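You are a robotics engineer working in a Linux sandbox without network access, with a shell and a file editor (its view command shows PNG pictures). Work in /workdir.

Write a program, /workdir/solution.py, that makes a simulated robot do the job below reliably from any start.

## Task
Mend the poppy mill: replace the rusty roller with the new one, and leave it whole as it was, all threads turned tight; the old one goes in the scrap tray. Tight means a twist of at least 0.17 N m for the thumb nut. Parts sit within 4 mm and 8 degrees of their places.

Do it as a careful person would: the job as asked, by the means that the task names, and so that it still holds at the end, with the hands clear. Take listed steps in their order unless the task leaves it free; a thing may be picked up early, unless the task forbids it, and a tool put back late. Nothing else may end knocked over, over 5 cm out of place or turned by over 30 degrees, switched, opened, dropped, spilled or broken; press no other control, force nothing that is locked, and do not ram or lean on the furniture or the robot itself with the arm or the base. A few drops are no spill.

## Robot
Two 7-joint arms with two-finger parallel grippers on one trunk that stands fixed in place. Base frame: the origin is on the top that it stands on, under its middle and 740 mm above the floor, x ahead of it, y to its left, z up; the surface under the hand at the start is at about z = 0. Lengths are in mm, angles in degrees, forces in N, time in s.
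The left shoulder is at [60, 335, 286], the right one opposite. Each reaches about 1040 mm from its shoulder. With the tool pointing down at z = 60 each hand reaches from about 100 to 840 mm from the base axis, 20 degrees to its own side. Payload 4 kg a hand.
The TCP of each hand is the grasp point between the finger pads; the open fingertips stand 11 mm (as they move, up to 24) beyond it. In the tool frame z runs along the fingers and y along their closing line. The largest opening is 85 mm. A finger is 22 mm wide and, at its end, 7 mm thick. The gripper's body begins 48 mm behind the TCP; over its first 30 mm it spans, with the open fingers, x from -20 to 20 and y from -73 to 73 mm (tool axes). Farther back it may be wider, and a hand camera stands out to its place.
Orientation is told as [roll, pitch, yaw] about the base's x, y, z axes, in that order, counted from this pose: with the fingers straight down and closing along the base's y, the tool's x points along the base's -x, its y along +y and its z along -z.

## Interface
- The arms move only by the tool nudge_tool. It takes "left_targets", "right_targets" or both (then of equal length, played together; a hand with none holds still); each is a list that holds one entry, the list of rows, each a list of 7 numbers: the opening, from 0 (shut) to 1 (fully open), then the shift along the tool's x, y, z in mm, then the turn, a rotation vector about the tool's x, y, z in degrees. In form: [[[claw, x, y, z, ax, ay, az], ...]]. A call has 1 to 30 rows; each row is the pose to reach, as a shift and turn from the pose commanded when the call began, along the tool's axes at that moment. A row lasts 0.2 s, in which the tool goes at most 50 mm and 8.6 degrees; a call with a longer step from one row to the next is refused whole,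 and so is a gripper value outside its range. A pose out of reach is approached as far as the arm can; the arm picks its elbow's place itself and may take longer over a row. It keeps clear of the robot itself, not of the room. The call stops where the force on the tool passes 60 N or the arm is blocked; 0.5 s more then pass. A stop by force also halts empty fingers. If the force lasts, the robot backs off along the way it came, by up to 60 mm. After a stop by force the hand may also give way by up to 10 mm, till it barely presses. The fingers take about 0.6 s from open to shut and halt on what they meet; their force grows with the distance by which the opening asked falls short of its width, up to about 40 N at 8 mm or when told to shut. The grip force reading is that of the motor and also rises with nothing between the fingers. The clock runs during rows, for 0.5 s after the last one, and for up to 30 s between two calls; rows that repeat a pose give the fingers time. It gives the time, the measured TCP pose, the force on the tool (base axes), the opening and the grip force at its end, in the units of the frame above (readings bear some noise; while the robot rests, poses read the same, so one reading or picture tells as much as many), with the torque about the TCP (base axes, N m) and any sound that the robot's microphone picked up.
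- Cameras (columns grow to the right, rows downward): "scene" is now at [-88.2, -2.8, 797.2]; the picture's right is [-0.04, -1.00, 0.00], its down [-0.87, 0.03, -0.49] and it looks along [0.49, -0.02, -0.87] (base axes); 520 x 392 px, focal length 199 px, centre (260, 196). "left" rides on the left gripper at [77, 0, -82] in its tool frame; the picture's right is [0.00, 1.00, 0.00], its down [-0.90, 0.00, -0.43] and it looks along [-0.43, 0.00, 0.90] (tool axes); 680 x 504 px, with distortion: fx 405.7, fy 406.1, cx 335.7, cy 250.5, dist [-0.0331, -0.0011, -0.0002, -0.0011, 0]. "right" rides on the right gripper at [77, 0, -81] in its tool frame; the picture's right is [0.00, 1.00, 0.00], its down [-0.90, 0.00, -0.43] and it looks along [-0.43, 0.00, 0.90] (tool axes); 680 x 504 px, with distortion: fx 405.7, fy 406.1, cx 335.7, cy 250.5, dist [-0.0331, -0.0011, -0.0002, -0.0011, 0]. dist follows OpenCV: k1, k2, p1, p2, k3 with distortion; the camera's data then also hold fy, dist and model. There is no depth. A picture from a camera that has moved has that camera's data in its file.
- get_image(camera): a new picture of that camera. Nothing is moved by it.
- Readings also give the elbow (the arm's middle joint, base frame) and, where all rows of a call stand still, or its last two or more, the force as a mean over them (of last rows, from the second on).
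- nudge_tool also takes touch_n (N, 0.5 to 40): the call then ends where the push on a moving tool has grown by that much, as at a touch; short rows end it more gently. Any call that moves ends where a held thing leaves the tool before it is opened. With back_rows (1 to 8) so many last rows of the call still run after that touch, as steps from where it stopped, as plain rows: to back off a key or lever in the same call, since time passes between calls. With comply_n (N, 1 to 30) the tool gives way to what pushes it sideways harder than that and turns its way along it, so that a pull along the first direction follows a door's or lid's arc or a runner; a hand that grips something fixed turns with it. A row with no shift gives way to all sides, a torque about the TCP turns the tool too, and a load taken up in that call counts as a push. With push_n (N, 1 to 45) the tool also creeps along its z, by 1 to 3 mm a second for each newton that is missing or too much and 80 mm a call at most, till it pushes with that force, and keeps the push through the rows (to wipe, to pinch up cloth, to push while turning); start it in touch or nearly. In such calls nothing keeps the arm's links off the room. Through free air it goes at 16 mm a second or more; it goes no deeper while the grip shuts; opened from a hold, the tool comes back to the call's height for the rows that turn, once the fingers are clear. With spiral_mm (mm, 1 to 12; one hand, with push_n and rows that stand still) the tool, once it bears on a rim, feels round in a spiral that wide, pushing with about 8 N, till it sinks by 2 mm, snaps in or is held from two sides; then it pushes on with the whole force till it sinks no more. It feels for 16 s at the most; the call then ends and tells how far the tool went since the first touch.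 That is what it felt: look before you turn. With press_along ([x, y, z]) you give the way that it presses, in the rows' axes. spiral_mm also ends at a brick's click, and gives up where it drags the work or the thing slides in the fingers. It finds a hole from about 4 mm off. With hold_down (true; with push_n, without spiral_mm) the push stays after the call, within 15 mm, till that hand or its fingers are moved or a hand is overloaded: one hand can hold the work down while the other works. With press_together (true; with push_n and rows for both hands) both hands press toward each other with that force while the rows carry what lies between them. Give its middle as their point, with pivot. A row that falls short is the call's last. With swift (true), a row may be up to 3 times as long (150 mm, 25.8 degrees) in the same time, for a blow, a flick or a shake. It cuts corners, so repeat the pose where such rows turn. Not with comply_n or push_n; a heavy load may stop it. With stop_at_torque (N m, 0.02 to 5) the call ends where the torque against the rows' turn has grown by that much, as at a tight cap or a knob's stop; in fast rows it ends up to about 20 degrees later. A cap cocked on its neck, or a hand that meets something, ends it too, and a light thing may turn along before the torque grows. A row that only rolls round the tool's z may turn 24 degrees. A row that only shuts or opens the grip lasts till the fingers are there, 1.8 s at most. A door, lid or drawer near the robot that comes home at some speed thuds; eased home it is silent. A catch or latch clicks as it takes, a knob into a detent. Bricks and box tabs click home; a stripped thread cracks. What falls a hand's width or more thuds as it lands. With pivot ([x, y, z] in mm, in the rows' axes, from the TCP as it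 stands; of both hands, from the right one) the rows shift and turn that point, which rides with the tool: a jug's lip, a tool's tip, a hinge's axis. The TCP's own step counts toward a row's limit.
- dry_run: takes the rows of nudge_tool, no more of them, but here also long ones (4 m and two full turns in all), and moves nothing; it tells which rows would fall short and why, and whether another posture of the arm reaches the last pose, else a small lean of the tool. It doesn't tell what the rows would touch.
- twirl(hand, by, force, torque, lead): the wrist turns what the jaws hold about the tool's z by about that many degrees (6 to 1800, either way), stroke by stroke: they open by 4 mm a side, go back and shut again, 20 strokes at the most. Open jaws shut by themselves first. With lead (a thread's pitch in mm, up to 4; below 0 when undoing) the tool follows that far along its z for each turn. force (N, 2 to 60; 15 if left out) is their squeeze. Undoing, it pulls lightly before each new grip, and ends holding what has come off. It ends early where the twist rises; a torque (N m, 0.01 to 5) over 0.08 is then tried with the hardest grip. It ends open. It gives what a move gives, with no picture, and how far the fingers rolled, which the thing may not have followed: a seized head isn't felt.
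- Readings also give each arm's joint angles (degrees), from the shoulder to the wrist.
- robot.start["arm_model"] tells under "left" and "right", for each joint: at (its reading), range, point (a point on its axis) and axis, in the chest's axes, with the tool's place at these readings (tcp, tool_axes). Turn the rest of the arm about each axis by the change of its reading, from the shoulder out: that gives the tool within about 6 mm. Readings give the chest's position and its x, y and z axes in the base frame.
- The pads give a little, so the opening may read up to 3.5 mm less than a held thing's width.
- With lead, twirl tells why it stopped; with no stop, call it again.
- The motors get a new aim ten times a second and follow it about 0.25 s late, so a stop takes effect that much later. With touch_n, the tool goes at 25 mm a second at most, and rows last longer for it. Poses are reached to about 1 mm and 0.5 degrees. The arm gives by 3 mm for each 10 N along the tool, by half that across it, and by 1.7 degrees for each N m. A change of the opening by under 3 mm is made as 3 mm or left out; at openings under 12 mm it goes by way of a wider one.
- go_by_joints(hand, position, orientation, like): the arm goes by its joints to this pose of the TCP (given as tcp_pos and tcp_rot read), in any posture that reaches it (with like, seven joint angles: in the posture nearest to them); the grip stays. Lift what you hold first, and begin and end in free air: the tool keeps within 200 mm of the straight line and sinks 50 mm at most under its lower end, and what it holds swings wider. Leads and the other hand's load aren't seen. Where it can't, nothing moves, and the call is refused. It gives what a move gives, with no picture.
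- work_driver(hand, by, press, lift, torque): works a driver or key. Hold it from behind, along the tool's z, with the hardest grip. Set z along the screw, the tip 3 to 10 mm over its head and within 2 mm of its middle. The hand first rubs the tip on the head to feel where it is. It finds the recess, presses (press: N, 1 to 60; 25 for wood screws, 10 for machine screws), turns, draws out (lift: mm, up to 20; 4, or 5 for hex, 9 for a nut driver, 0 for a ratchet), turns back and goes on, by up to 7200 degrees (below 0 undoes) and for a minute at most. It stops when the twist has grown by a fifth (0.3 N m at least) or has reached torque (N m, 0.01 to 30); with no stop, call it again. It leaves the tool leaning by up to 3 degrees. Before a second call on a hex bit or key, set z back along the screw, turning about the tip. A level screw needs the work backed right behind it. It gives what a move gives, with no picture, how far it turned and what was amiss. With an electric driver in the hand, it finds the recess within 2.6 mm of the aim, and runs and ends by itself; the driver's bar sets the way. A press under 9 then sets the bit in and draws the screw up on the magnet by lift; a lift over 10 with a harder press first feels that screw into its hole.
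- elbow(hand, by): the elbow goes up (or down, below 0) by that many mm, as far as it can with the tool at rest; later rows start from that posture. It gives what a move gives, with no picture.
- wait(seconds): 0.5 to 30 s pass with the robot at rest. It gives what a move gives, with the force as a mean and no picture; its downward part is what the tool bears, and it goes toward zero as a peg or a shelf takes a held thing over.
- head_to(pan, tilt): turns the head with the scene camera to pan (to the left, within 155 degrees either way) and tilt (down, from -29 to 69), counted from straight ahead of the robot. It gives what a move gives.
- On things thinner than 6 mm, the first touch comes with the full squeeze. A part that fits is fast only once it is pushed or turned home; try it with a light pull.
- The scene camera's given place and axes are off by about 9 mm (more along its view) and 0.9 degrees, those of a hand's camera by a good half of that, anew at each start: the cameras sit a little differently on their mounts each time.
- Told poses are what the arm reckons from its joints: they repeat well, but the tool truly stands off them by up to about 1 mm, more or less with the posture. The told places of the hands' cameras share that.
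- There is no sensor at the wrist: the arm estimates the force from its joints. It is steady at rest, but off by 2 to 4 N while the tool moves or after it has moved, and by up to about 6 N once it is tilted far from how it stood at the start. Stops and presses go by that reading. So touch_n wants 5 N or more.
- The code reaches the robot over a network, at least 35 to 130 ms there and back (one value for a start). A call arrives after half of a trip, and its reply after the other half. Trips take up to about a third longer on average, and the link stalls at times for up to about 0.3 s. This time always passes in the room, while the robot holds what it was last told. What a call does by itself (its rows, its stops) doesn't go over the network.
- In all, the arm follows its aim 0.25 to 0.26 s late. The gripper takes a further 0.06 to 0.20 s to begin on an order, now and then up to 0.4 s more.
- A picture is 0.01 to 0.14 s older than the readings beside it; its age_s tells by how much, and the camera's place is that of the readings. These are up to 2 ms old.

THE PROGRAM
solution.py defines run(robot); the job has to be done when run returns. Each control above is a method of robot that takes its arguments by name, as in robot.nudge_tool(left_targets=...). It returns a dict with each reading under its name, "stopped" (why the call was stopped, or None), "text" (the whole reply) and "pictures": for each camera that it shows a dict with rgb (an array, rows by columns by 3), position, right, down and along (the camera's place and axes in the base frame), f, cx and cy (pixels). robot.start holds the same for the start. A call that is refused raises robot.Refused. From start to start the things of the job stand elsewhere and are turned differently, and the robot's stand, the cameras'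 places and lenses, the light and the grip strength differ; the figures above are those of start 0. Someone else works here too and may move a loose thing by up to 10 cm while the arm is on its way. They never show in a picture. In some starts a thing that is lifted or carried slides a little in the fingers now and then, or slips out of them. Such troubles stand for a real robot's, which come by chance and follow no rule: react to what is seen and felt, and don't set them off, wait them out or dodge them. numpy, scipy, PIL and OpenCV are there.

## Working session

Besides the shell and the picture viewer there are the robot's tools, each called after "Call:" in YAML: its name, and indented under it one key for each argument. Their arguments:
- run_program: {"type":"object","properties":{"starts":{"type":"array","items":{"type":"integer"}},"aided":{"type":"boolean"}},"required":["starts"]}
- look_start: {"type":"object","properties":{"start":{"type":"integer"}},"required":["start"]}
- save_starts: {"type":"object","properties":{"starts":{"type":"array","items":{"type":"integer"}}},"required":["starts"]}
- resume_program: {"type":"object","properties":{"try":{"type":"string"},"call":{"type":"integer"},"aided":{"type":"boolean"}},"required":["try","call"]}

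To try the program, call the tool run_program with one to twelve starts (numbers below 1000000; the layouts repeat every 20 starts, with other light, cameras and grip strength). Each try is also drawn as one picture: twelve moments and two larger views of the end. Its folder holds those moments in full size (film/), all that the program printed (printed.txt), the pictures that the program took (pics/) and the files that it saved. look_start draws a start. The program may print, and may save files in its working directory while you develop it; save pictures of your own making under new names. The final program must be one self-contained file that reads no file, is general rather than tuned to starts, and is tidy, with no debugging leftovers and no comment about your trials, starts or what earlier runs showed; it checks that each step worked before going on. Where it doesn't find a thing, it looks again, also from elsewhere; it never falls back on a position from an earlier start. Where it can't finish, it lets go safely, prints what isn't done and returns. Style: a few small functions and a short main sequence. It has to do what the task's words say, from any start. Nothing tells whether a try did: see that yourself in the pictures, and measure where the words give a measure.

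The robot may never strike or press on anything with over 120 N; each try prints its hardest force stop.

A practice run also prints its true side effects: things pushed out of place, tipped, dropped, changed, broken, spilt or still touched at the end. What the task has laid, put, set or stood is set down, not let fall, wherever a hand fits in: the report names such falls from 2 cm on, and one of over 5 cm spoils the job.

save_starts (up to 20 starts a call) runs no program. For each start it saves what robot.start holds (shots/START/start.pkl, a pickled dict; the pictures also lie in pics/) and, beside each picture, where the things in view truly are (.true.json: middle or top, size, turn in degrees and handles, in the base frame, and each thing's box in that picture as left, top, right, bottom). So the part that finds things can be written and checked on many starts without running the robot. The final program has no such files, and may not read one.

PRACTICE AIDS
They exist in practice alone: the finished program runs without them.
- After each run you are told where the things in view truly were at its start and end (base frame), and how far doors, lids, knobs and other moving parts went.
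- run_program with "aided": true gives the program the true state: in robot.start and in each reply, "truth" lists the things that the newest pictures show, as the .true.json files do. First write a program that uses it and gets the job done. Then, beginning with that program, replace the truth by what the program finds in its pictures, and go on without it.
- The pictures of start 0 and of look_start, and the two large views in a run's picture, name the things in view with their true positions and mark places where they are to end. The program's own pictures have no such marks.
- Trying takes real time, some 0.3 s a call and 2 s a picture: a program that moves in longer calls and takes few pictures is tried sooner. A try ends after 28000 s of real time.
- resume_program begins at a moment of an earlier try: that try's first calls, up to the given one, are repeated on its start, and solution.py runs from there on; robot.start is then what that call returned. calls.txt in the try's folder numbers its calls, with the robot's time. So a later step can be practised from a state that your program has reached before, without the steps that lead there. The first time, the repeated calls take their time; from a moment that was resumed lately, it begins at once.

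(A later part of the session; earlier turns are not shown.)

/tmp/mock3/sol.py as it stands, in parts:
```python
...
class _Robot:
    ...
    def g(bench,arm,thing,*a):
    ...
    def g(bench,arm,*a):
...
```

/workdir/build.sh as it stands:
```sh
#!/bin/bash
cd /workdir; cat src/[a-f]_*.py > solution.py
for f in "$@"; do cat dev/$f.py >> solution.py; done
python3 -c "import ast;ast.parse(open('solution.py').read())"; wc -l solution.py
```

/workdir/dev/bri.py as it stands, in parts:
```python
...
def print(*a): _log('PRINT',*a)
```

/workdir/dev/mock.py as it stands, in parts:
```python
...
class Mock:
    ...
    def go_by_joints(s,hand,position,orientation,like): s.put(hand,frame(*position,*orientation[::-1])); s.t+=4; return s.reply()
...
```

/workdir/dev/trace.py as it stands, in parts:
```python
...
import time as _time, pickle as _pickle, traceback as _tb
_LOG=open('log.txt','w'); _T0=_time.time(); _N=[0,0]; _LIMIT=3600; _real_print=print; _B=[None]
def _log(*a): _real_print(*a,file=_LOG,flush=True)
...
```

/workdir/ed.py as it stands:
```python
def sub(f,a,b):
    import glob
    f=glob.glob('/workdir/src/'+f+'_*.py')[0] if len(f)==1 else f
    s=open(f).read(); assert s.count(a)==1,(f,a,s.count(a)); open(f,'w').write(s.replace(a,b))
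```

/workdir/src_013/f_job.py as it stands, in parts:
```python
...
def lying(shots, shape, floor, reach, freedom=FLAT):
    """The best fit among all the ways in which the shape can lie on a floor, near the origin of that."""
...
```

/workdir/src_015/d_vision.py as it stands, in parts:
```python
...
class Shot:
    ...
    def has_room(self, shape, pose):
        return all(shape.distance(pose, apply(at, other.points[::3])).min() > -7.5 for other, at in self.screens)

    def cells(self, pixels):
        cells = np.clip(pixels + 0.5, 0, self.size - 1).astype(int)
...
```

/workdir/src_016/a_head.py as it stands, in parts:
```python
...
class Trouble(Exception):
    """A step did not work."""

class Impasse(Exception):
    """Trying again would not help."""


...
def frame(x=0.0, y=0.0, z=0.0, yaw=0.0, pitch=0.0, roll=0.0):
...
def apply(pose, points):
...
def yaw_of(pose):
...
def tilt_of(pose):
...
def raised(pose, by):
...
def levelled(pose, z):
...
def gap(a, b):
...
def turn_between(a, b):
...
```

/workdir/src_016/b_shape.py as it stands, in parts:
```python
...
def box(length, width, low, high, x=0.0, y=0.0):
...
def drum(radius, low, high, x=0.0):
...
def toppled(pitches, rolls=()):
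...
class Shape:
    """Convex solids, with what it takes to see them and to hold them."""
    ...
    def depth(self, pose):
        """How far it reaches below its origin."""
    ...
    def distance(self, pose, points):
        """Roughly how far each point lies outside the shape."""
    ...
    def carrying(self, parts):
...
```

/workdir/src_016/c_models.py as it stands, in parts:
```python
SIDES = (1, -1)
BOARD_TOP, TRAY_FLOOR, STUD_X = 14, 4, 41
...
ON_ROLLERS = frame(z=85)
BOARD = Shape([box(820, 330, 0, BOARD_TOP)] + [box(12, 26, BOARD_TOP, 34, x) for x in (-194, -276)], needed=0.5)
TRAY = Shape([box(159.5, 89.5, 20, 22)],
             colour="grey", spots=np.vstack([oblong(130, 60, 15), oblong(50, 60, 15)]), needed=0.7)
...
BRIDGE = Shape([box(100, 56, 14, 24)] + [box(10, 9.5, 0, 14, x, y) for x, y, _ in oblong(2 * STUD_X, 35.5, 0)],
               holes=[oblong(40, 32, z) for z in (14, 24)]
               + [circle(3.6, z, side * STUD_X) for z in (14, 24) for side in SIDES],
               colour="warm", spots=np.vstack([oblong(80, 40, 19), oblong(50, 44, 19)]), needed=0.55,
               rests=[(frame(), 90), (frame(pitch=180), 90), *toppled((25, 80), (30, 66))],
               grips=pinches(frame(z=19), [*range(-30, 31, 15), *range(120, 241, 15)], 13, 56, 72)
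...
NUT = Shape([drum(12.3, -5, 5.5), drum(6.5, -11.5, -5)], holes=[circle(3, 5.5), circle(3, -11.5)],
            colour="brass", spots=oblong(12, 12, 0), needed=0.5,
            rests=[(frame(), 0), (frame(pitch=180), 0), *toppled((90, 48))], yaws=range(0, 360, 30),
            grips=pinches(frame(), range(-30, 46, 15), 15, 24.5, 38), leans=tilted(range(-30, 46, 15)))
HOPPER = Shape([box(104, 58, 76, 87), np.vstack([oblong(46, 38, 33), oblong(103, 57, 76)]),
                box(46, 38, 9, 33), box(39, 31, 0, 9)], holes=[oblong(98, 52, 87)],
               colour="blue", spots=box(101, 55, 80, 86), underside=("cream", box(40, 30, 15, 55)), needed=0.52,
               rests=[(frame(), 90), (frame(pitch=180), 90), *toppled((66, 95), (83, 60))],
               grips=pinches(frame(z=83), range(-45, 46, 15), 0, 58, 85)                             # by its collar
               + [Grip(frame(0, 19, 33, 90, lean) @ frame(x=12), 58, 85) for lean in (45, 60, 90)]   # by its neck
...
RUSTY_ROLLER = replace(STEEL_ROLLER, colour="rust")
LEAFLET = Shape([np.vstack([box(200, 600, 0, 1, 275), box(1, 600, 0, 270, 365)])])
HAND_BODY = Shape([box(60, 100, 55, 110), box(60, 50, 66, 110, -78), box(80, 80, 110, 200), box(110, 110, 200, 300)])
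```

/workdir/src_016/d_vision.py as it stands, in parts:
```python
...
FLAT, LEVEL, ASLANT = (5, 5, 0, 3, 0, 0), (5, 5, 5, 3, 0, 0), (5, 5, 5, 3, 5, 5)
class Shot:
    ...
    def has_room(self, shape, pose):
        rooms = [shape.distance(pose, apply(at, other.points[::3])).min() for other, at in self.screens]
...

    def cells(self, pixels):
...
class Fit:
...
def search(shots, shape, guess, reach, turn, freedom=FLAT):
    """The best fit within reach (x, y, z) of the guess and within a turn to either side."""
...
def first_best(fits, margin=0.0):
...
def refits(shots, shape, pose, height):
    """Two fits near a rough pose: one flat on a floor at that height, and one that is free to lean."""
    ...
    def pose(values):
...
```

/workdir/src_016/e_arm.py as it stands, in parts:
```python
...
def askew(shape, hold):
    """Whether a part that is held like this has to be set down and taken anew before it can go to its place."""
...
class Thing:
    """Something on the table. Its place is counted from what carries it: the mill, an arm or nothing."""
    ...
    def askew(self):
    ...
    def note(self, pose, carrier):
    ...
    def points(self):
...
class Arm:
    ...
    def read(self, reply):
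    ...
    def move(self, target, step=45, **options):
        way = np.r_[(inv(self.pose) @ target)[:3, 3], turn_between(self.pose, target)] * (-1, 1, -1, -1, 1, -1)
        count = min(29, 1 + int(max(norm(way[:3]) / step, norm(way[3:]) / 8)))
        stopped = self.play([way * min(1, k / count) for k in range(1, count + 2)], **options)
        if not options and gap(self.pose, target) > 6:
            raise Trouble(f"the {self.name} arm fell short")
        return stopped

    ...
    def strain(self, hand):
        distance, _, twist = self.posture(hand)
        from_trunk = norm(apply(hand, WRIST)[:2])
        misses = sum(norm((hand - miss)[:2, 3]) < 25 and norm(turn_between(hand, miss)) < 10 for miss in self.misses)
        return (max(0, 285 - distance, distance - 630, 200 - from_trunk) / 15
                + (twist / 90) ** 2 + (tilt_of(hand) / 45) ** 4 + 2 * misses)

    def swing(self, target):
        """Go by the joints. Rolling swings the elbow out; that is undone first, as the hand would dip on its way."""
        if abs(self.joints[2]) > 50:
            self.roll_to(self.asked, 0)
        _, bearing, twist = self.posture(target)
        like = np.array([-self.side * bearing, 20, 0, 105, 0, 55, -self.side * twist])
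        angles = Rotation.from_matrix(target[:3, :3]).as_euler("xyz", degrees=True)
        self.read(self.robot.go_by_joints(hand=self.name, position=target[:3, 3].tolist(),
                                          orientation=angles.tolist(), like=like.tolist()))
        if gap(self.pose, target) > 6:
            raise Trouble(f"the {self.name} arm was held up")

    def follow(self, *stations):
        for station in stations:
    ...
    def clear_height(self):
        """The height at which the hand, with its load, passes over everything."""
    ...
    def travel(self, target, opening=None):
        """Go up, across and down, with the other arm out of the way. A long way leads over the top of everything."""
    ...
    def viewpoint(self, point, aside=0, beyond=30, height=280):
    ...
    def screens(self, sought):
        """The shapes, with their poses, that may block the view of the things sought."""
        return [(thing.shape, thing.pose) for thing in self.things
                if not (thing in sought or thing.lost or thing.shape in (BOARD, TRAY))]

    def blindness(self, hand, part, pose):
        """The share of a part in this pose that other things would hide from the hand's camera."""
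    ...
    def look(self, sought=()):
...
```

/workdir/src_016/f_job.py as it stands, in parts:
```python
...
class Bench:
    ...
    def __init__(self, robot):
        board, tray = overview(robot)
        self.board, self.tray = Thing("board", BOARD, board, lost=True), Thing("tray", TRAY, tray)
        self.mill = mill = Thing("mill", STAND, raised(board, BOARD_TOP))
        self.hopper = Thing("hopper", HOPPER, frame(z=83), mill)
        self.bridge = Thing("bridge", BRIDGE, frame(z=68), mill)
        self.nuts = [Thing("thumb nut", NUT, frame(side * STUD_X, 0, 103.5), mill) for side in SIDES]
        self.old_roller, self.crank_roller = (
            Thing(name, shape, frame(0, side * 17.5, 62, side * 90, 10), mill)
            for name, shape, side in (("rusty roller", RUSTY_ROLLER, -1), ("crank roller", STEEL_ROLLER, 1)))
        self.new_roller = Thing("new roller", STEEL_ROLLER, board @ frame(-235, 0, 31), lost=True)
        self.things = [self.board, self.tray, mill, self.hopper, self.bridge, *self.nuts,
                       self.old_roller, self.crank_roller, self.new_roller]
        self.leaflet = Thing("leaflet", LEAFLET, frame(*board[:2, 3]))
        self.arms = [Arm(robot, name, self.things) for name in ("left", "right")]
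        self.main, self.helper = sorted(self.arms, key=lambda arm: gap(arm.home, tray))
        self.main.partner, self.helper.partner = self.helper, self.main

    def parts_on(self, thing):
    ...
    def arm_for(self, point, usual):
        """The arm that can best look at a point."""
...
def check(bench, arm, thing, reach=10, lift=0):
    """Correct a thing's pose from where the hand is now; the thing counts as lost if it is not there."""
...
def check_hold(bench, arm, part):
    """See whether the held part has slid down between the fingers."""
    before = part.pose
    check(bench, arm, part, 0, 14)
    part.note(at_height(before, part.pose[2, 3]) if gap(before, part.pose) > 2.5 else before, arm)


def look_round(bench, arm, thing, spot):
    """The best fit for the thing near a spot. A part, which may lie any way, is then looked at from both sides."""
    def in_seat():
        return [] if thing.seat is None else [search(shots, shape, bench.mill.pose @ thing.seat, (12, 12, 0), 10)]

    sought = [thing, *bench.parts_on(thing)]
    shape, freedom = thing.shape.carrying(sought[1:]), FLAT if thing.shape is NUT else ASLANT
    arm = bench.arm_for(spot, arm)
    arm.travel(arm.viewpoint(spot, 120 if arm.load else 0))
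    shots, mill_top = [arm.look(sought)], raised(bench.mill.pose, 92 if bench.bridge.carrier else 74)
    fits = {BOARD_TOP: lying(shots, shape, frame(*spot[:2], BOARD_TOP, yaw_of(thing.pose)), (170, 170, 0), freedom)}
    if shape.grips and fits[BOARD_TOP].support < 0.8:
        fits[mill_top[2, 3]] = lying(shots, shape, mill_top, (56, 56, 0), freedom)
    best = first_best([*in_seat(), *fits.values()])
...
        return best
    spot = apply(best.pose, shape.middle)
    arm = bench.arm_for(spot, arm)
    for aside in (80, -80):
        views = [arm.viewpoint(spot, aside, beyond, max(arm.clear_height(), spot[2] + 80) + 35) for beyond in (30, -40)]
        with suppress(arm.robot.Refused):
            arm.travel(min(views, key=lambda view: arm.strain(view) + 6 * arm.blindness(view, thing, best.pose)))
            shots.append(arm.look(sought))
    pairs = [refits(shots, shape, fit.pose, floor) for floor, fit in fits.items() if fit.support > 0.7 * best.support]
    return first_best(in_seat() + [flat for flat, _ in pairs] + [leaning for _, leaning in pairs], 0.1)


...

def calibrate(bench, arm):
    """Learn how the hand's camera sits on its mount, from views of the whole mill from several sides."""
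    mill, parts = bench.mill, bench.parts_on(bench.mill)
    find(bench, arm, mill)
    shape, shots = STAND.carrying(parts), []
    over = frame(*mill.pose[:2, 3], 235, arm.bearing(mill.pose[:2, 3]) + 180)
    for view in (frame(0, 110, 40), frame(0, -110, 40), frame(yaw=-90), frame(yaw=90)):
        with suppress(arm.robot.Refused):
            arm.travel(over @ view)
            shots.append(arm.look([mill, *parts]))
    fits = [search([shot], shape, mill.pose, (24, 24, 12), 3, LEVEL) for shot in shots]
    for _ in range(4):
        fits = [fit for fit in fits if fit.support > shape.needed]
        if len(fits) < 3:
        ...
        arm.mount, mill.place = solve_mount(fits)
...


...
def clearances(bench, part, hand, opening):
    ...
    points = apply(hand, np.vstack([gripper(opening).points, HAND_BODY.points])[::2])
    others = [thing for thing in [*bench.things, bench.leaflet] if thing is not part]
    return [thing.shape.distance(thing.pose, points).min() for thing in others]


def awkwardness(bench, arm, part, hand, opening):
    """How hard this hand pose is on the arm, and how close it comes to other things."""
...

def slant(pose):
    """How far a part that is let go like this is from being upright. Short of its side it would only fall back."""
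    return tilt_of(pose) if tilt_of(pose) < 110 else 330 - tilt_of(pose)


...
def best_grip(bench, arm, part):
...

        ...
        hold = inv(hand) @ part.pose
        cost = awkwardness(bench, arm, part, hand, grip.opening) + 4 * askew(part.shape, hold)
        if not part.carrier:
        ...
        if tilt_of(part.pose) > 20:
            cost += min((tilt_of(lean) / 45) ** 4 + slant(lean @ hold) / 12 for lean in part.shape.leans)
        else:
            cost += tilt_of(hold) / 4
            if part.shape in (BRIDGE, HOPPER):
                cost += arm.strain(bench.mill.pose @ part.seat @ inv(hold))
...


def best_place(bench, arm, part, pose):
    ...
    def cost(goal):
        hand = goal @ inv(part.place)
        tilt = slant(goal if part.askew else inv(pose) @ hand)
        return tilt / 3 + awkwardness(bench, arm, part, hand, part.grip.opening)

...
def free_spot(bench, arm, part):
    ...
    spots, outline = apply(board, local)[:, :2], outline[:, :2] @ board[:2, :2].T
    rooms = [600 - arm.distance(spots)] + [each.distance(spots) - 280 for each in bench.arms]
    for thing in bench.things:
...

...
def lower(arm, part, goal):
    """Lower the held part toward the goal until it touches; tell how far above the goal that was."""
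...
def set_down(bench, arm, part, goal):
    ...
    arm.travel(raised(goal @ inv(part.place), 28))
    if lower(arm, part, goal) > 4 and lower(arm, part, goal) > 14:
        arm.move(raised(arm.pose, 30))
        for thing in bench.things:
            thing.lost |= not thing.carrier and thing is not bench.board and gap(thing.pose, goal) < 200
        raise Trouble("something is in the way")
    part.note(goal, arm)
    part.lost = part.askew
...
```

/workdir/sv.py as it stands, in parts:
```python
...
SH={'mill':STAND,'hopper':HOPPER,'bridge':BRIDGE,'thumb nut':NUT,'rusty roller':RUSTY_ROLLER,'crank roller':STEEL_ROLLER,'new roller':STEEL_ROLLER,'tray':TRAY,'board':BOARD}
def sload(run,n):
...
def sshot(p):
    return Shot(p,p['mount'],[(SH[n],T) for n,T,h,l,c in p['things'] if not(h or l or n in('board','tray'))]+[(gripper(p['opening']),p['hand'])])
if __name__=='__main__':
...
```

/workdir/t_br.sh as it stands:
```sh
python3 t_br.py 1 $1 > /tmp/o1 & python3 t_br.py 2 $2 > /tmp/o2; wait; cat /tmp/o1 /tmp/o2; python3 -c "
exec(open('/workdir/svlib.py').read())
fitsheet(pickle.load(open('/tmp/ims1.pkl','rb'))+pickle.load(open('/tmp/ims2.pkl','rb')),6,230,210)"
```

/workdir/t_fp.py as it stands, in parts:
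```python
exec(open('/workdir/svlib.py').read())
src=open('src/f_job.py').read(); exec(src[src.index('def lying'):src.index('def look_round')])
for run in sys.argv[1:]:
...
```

```bash
cd /workdir; python3 - <<'E'
from ed import sub
sub('c','''LEAFLET = ''','''GROUND = Shape([box(820, 330, -100, BOARD_TOP - 1.2), box(3000, 3000, -100, -1.2)])
ROBOT = Shape([drum(50, 0, 800, -110), *(drum(60, 0, 350, 60) + (0, side * 335, 0) for side in SIDES)])
LEAFLET = ''')
sub('d','''        rooms = [shape.distance(pose, apply(at, other.points[::3])).min() for other, at in self.screens]
        return min([*rooms, pose[2, 3] - shape.depth(pose) - BOARD_TOP if shape.grips else 0]) > -7.5
''','''        return all(shape.distance(pose, apply(at, other.points[::3])).min() > -7.5
                   and other.distance(at, apply(pose, shape.points[::3])).min() > -7.5 for other, at in self.screens)
''')
sub('e','''        return [(thing.shape, thing.pose) for thing in self.things
                if not (thing in sought or thing.lost or thing.shape in (BOARD, TRAY))]
''','''        return [(GROUND if thing.shape is BOARD else thing.shape, thing.pose) for thing in self.things
                if not (thing in sought or thing.lost or thing.shape is TRAY)]
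''')
sub('e','''        misses = sum(norm((hand - miss)[:2, 3]) < 25 and norm(turn_between(hand, miss)) < 10 for miss in self.misses)
''','''        misses = sum(norm(turn_between(hand, miss)) < 10 for miss in self.misses)
''')
sub('f','''        self.leaflet = Thing("leaflet", LEAFLET, frame(*board[:2, 3]))
''','''        self.fixtures = [Thing("leaflet", LEAFLET, frame(*board[:2, 3])), Thing("robot", ROBOT, frame())]
''')
sub('f','[*bench.things, bench.leaflet]','bench.things + bench.fixtures')
sub('c','''ROBOT = Shape([drum(50, 0, 800, -110), *(drum(60, 0, 350, 60) + (0, side * 335, 0) for side in SIDES)])''','''MOUNTS = Shape([box(3000, 3000, -100, 0), drum(50, 0, 800, -110)]       # the table, the head's pole, the arms' feet
               + [drum(60, 0, 350, 60) + (0, side * 335, 0) for side in SIDES])''')
sub('f','Thing("robot", ROBOT, frame())','Thing("mounts", MOUNTS, frame())')
sub('f','''grip.opening) + 4 * askew(part.shape, hold)''','''grip.opening) + askew(part.shape, hold)''')
sub('f','''            cost += tilt_of(hold) / 4
''','''            cost += tilt_of(hold) / 4 + 3 * askew(part.shape, hold)
''')
sub('f','check(bench, arm, part, 0, 14)','check(bench, arm, part, 0, 24)')
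s=open('sv.py').read().replace("[(SH[n],T) for n,T,h,l,c in p['things'] if not(h or l or n in('board','tray'))]","[(GROUND if n=='board' else SH[n],T) for n,T,h,l,c in p['things'] if not(h or l or n=='tray')]"); open('sv.py','w').write(s)
E
bash t_br.sh "016/508:36 016/508:44 016/507:36" "016/500:43 016/507:45 016/503:48"
```

```text
016/508:36 80/178>80/178* 47/34>55/47 43/23>53/10* | 50/59>50/59 48/32>64/14 47/79>47/79 err [-0. -0. -4.] 180 z 26.0 seen 352/419 cpu35
016/508:44 48/19>48/19 45/82>45/82 41/59>41/59 | 51/32>51/32 49/59>49/59 48/24>48/24 err [124.  82.  47.] 90 z 64.0 seen 93/300 cpu33
016/507:36 46/70>46/70 41/27>41/27 38/78>38/78 | 42/27>42/27 42/33>42/33 41/21>45/22 err [ 119. -170.  -18.] 90 z 64.0 seen 333/333 cpu35
016/500:43 65/83>65/83* 48/71>48/71 48/82>61/84 | 54/69>54/69 53/14>53/14 46/35>53/14 err [-5.  4.  0.] 90 z 64.0 seen 359/359 cpu37
016/507:45 53/39>61/68 47/22>50/22 46/26>46/26 | 60/26>60/26 60/2>60/2 58/19>61/31 err [-167.  -81.  -24.] 90 z 64.0 seen 113/268 cpu33
016/503:48 49/65>49/65 48/66>52/66 37/24>37/24 | 47/32>47/32 43/28>46/35 42/25>42/25 err [ 61. -19. -25.] 90 z 64.0 seen 343/343 cpu36
```

View /workdir/pics/m.png

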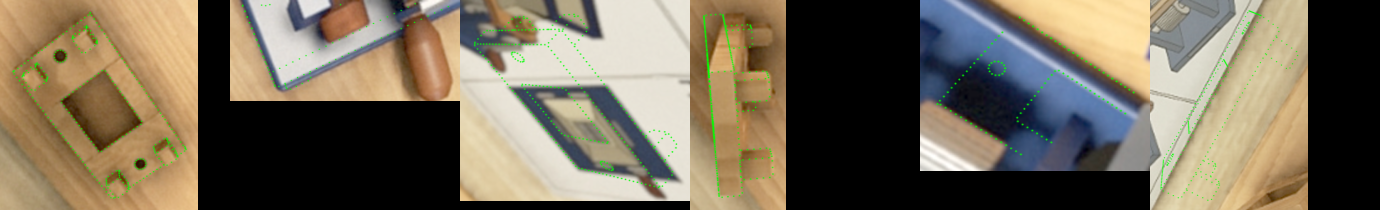

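```bash
cd /workdir; python3 lv.py 016/500 'fell short' 16 0 0 | cut -c1-250; python3 lv.py 016/500 'FIND bridge s45' 0 28 0 | cut -c1-200 | tail -n +2
```

```text
#236 r c0.0 z25t > 193.8 -120.7 74.5 y-0,-45,-90 o55.9 F 3 1 2 TOUCH
#237 r c0.8 z0 > 193.9 -120.8 74.3 y0,-45,-90 o71.4 F 2 0 1 
#238 r c0.8 z-50 > 193.9 -85.9 110.1 y0,-45,-90 o71.4 F 1 -1 0 
#239 r c0.8 z-120 > 194.2 -86.4 279.4 y0,-45,-90 o71.4 F 1 0 0 
#240 r c0.8 z-1 > 194.2 -85.6 280.7 y-90 o71.4 F 0 0 0 
#241 r go_by > 210.3 -94.6 280.3 y-122 o71.4 F 0 -1 1 J 43 -2 -14 113 -1 68 2
#243 r c0.8 z-20 > 209.6 -94.0 300.2 y-122 o71.4 F 1 0 0 
#244 r go_by > 364.6 -331.2 300.0 y-179 o71.4 F 1 0 1 J 14 0 14 108 -0 72 2
#245 r go_by > 319.9 -570.2 299.8 y140 o71.4 F 1 0 0 J -42 8 1 100 -0 73 4
#246 l go_by > 384.8 135.9 204.3 y149 o85.1 F 1 1 -2 J 28 16 -3 108 1 56 -1
#247 l go_by > 279.9 -192.6 204.1 y105 o85.1 F 0 2 -1 J 75 40 16 69 -11 73 16
#248 l c1.0 z27 > 280.8 -191.9 176.8 y105 o85.1 F 1 0 -1 
#250 l c1.0 z-27 > 280.2 -192.6 204.6 y105 o85.1 F -1 0 -1 
#251 l go_by > 125.1 -232.6 203.9 y105 o85.1 F 1 0 1 J 92 40 18 69 -12 73 0
#252 l c1.0 z27 > 125.3 -232.5 200.7 y105 o85.1 F 2 2 2 left hand out of reach, approached as far as the arm can: row 1 (row 1: the arm would meet the other arm; shor
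   FIND bridge s37 1:83/178 17 at 194.2 -119.4 68.5 90.2 75 -180 moved 0 0 0 0 ERR 33.9 -40.9 39.2 tilt105/180
PRINT On the way to drop the bridge: the left arm fell short
== pick bridge rt1850
#304 r c0.8 z-25 > 262.9 -120.7 204.6 y-118 o71.4 F 2 0 0 
#305 r go_by > 177.4 -109.3 204.3 y-29 o71.4 F 1 0 1 J 35 1 -27 127 1 52 88
#306 r c0.8 z47 > 177.0 -109.5 156.5 y-29 o71.4 F 1 -1 2 
   CHECK bridge s46 87 at 194.5 -118.6 64.1 71.2 89.8 -79.6 moved 0 -0.1 -0.5 0 ERR 0.2 1.6 0.1
#308 r c0.8 z19 > 177.5 -109.4 137.2 y-29 o71.4 F 0 0 2 
#309 r c0.8 z0 > 177.7 -109.9 137.4 y-29 o71.4 F 0 0 2 
#310 r c0.8 z30t > 178.3 -109.3 107.1 y-29 o71.4 F 1 0 1 
   CHECK bridge s47 88 at 194.5 -118.7 64.1 71 89.8 -79.6 moved 0 0.1 -0.1 0 ERR 0.4 1.5 0.1
#312 r c0.0 z0 > 178.4 -109.3 107.4 y-29 o55.9 F 1 0 1 
#313 r c0.0 z-28t > 178.4 -109.5 135.6 y-29 o55.9 F 1 0 1 
== park bridge rt1891
#314 r c0.0 z-140 > 177.1 -109.1 275.3 y-29 o55.9 F 1 0 0 
#315 r go_by > 208.0 -142.9 276.1 y-60 o55.9 F 1 0 0 J 41 -7 -9 119 -1 68 71
#316 r c0.0 z0 > 208.5 -144.5 275.9 y-0,60,-60 o55.9 F 1 -1 -1 
#317 r c0.0 z88 > 208.1 -143.0 102.8 y0,60,-59 o55.9 F 0 -1 0 
#318 r c0.0 z17t > 208.1 -143.3 77.5 y0,60,-59 o55.9 F 1 -1 -1 TOUCH
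#319 r c0.8 z0 > 208.1 -143.4 77.6 y0,60,-60 o71.8 F 0 0 0 
#320 r c0.8 z-50 > 230.1 -180.9 102.6 y0,60,-60 o71.8 F 0 -1 0 
#321 r c0.8 z-88 > 230.2 -180.2 280.2 y0,60,-59 o71.8 F 1 0 0 
#322 r c0.8 z-0 > 230.6 -180.5 280.2 y-60 o71.8 F 0 0 1 
#323 r c0.8 z0 r77 > 230.1 -180.5 279.9 y-138 o71.8 F 1 0 2 
#324 r go_by > 210.0 -94.0 279.4 y-122 o71.8 F 0 0 2 J 30 -1 -26 113 -1 68 2
   FIND bridge s48 1:91/0 14 at 194.2 -119.4 37 120.2 30 0 moved 0 0 0 0 ERR -0.7 -0.4 21.4 tilt30/0
PRINT real time budget
END rt2854
```

```bash
cd /workdir; python3 - <<'E'
from ed import sub
sub('a','''class Impasse(Exception):''','''class OutOfReach(Trouble):
    """An arm did not get where it was sent."""


class Impasse(Exception):''')
sub('e','''raise Trouble(f"the {self.name} arm fell short")''','''raise OutOfReach(f"the {self.name} arm fell short")''')
sub('e','''        self.read(self.robot.go_by_joints(hand=self.name, position=target[:3, 3].tolist(),
                                          orientation=angles.tolist(), like=like.tolist()))
''','''        try:
            self.read(self.robot.go_by_joints(hand=self.name, position=target[:3, 3].tolist(),
                                              orientation=angles.tolist(), like=like.tolist()))
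        except self.robot.Refused as refusal:
            raise OutOfReach(refusal) from None
''')
sub('c','toppled((25, 80), (30, 66))','toppled((25, 78, 90), (30, 66))')
s=open('src/f_job.py').read()
s=s.replace('suppress(arm.robot.Refused)','suppress(OutOfReach)')
a,b=s.index('def look_round'),s.index('def calibrate')
s=s[:a]+'''def close_ups(bench, arm, part, pose):
    """Shots from both sides of a part in this pose."""
    def cost(view):
        return awkwardness(bench, arm, part, view, arm.asked) + 6 * arm.blindness(view, part, pose)

    spot, shots = apply(pose, part.shape.middle), []
    arm = bench.arm_for(spot, arm)
    height = max(arm.clear_height(), spot[2] + 80) + 35
    for side in SIDES:
        views = [arm.viewpoint(spot, side * aside, beyond, height) for aside, beyond in ((80, 30), (80, -40), (40, -40))]
        with suppress(OutOfReach):
            arm.travel(min(views, key=cost))
            shots.append(arm.look([part]))
    return shots


def look_round(bench, arm, thing, spot):
    """The best fit for the thing near a spot. A part may lie any way, so that is settled by close-ups."""
    def as_expected():
        poses = [] if thing.seat is None else [bench.mill.pose @ thing.seat]
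        poses += [thing.pose] if thing.shape in (BRIDGE, HOPPER) else []
        return [search(shots, shape, pose, (12, 12, 0), 10) for pose in poses]

    sought = [thing, *bench.parts_on(thing)]
    shape, freedom = thing.shape.carrying(sought[1:]), FLAT if thing.shape is NUT else ASLANT
    arm = bench.arm_for(spot, arm)
    arm.travel(arm.viewpoint(spot, 120 if arm.load else 0))
    shots, mill_top = [arm.look(sought)], raised(bench.mill.pose, 92 if bench.bridge.carrier else 74)
    fits = {BOARD_TOP: lying(shots, shape, frame(*spot[:2], BOARD_TOP, yaw_of(thing.pose)), (170, 170, 0), freedom)}
    if shape.grips and fits[BOARD_TOP].support < 0.78:
        fits[mill_top[2, 3]] = lying(shots, shape, mill_top, (56, 56, 0), freedom)
    best = first_best([*as_expected(), first_best(fits.values())], 0.1)
    if not shape.grips or best.support < 0.8 * shape.needed:
        return best
    shots += close_ups(bench, arm, thing, best.pose)
    pairs = [refits(shots, shape, fit.pose, floor) for floor, fit in fits.items() if fit.support > 0.7 * best.support]
    return first_best(as_expected() + [flat for flat, _ in pairs] + [leaning for _, leaning in pairs], 0.1)


def find(bench, arm, thing):
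    """Look for a thing where it was last, then in other places over the board."""
    last, support, pose = thing.pose[:3, 3], thing.shape.needed, None
    others = apply(bench.board.pose, [(x, y, 0) for x in (-340, -115, 115, 340) for y in (-130, 20, 150)])
    for spot in [last, *sorted(others, key=lambda point: norm(point - last))]:
        with suppress(OutOfReach):
            fit = look_round(bench, arm, thing, spot)
            if fit.support > support:
                support, pose = fit.support, fit.pose if thing.shape.grips else levelled(fit.pose, BOARD_TOP)
        if support > thing.shape.needed + 0.1:
            break
    if pose is None:
        if thing.shape is not NUT or not bench.bridge.carrier:
            raise Impasse(f"the {thing.name} is not to be found")
        pose = bench.mill.pose @ ON_ROLLERS     # the one place that is still to be looked at
    seated = thing.seat is not None and gap(pose, bench.mill.pose @ thing.seat) < 9 and tilt_of(pose) < 20
    thing.note(pose, bench.mill if seated else None)
    thing.lost = False


'''+s[b:]
s=s.replace("for aside, beyond in ((80, 30), (80, -40), (40, -40))]","for beyond in (30, -40)]").replace("side * aside, beyond","side * 80, beyond")
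open('src/f_job.py','w').write(s)
sub('f','''def slant(pose):
    """How far a part that is let go like this is from being upright. Short of its side it would only fall back."""
    return tilt_of(pose) if tilt_of(pose) < 110 else 330 - tilt_of(pose)
''','''def slant(part, pose):
    """How far a part that is let go in this pose is from being upright. Short of its side it would only fall back."""
    return tilt_of(pose) if tilt_of(pose) < (95 if part.shape is BRIDGE else 110) else 330 - tilt_of(pose)
''')
sub('f','slant(lean @ hold)','slant(part, lean @ hold)')
sub('f','slant(goal if','slant(part, goal if')
sub('f','each.distance(spots) - 280 for','each.distance(spots) - (340 if part.askew else 280) for')
sub('f','''    if lower(arm, part, goal) > 4 and lower(arm, part, goal) > 14:
        arm.move(raised(arm.pose, 30))
        for thing in bench.things:
            thing.lost |= not thing.carrier and thing is not bench.board and gap(thing.pose, goal) < 200
        raise Trouble("something is in the way")
''','''    if lower(arm, part, goal) > 4:
        arm.move(raised(arm.pose, 30))
        with suppress(Trouble):
            check_hold(bench, arm, part)
        if lower(arm, part, goal) > 14:
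            arm.move(raised(arm.pose, 30))
            for thing in bench.things:
                thing.lost |= not thing.carrier and thing is not bench.board and gap(thing.pose, goal) < 200
            raise Trouble("something is in the way")
''')
E
cat > t_rf.py <<'E'
exec(open('/workdir/svlib.py').read())
for run,ns,NM,SHP in (('016_start504',(52,53,54),'rusty roller',RUSTY_ROLLER),('016_start511',(57,58,59),'rusty roller',RUSTY_ROLLER),('016_start504',(46,),'rusty roller',RUSTY_ROLLER),('016_start509',(41,),'rusty roller',RUSTY_ROLLER),('016_start509',(44,45),'rusty roller',RUSTY_ROLLER),('016_start511',(60,),'rusty roller',RUSTY_ROLLER)):
    P=[sload(run,n) for n in ns]; S=[sshot(p) for p in P]; T=[t for t in P[0]['truth'] if t['name']==NM][0]; spot=apply(P[0]['hand'],(30,0,0)); t0=time.process_time()
    f=lying(S[:1],SHP,frame(*spot[:2],14),(170,170,0),ASLANT); print(run,ns,(T['centre']-spot)[:2].round(),'%.2f'%f.support,(f.pose[:3,3]-T['centre']).round(),[('%.2f'%g.support,(g.pose[:3,3]-T['centre']).round(),round(tilt_of(g.pose))) for g in refits(S,SHP,f.pose,14)],round(time.process_time()-t0))
E
python3 t_rf.py > /tmp/o3 & python3 t_br.py 1 016/508:44 016/507:36 016/503:48; wait; cat /tmp/o3
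```

```text
016/508:44 68/89>68/89* 52/80>52/80 48/19>48/19 | 57/77>62/76 51/32>51/32 50/77>50/77 err [-0.  1. -2.] 90 z 64.0 seen 315/344 cpu41
016/507:36 46/70>46/70 41/27>41/27 38/78>41/78 | 42/27>42/27 42/33>42/33 41/21>45/22 err [ 119. -170.  -18.] 90 z 64.0 seen 333/333 cpu41
016/503:48 67/90>67/90* 49/65>49/65 48/66>52/66 | 47/32>47/32 43/28>46/35 42/25>42/25 err [ 1.  1. -1.] 90 z 64.0 seen 315/341 cpu44
016_start504 (52, 53, 54) [ 161. -170.] 0.98 [ 1. -3. -6.] [('0.31', array([-5.,  9., 14.]), 0), ('0.83', array([-1.,  1., -0.]), 5)] 10
016_start511 (57, 58, 59) [ 32. 193.] 0.80 [-0. -0. -2.] [('0.48', array([ 3., -8., 13.]), 0), ('0.77', array([-0., -1., -0.]), 4)] 11
016_start504 (46,) [149. -35.] 0.96 [ 0.  0. -2.] [('0.57', array([-3.,  6., 14.]), 0), ('0.94', array([ 0.,  0., -3.]), 2)] 10
016_start509 (41,) [-267.   81.] 0.32 [ 428. -120.   44.] [('0.00', array([ 426., -125.,   14.]), 0), ('0.32', array([ 427., -120.,   48.]), 59)] 4
016_start509 (44, 45) [-210.  108.] 0.51 [32. -9. 39.] [('0.21', array([17., -3., 14.]), 0), ('0.30', array([11., -6., 16.]), 17)] 14
016_start511 (60,) [162. -38.] 0.93 [ 1. -1. -4.] [('0.56', array([-3.,  9., 13.]), 0), ('0.93', array([ 1., -1., -4.]), 3)] 10
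```

```bash
cd /workdir; (timeout 280 python3 dev/mock.py 5 > /tmp/o1 2>&1 &); timeout 280 python3 dev/mock.py 12 3 > /tmp/o2 2>&1; sleep 2; cat /tmp/o1 /tmp/o2; for m in 5 12; do grep 'FAULT\|FALL\|Error\|END' /tmp/mock$m/log.txt | cut -c1-170; echo; done; df -h /workdir | tail -1
```

```text
The mill is mended, and the rusty roller is in the scrap tray.
5 END [('bridge', '-0 -0 68 -0'), ('hopper', '-0 0 83 -0'), ('mb nut', '41 0 104 84'), ('mb nut', '-41 -0 104 84'), ('roller', '-0 -18 62 -90')] rusty 0 0 21 90
On the way to scrap the rusty roller: it slipped out of the fingers
The mill is mended, and the rusty roller is in the scrap tray.
12 END [('bridge', '-0 0 68 -0'), ('hopper', '-0 -0 83 0'), ('mb nut', '41 -0 104 44'), ('mb nut', '-41 0 104 44'), ('roller', '0 -18 62 90')] rusty -0 0 21 90
FALL bearing bridge 12.0
FALL bearing bridge 12.0
END rt67 cpu65

FAULT moved roller
FAULT moved thumb nut
FALL bearing bridge 12.000000000000004
FAULT slip rusty roller
FALL bearing bridge 12.0
END rt81 cpu79

/dev/vda        252G  6.5G   75G   8% /
```

```bash
cd /workdir; sed -i 's/_LIMIT=3600/_LIMIT=3300/' dev/trace.py; ./build.sh trace; rm -rf src_017; cp -r src src_017
```

```text
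1278 solution.py
```

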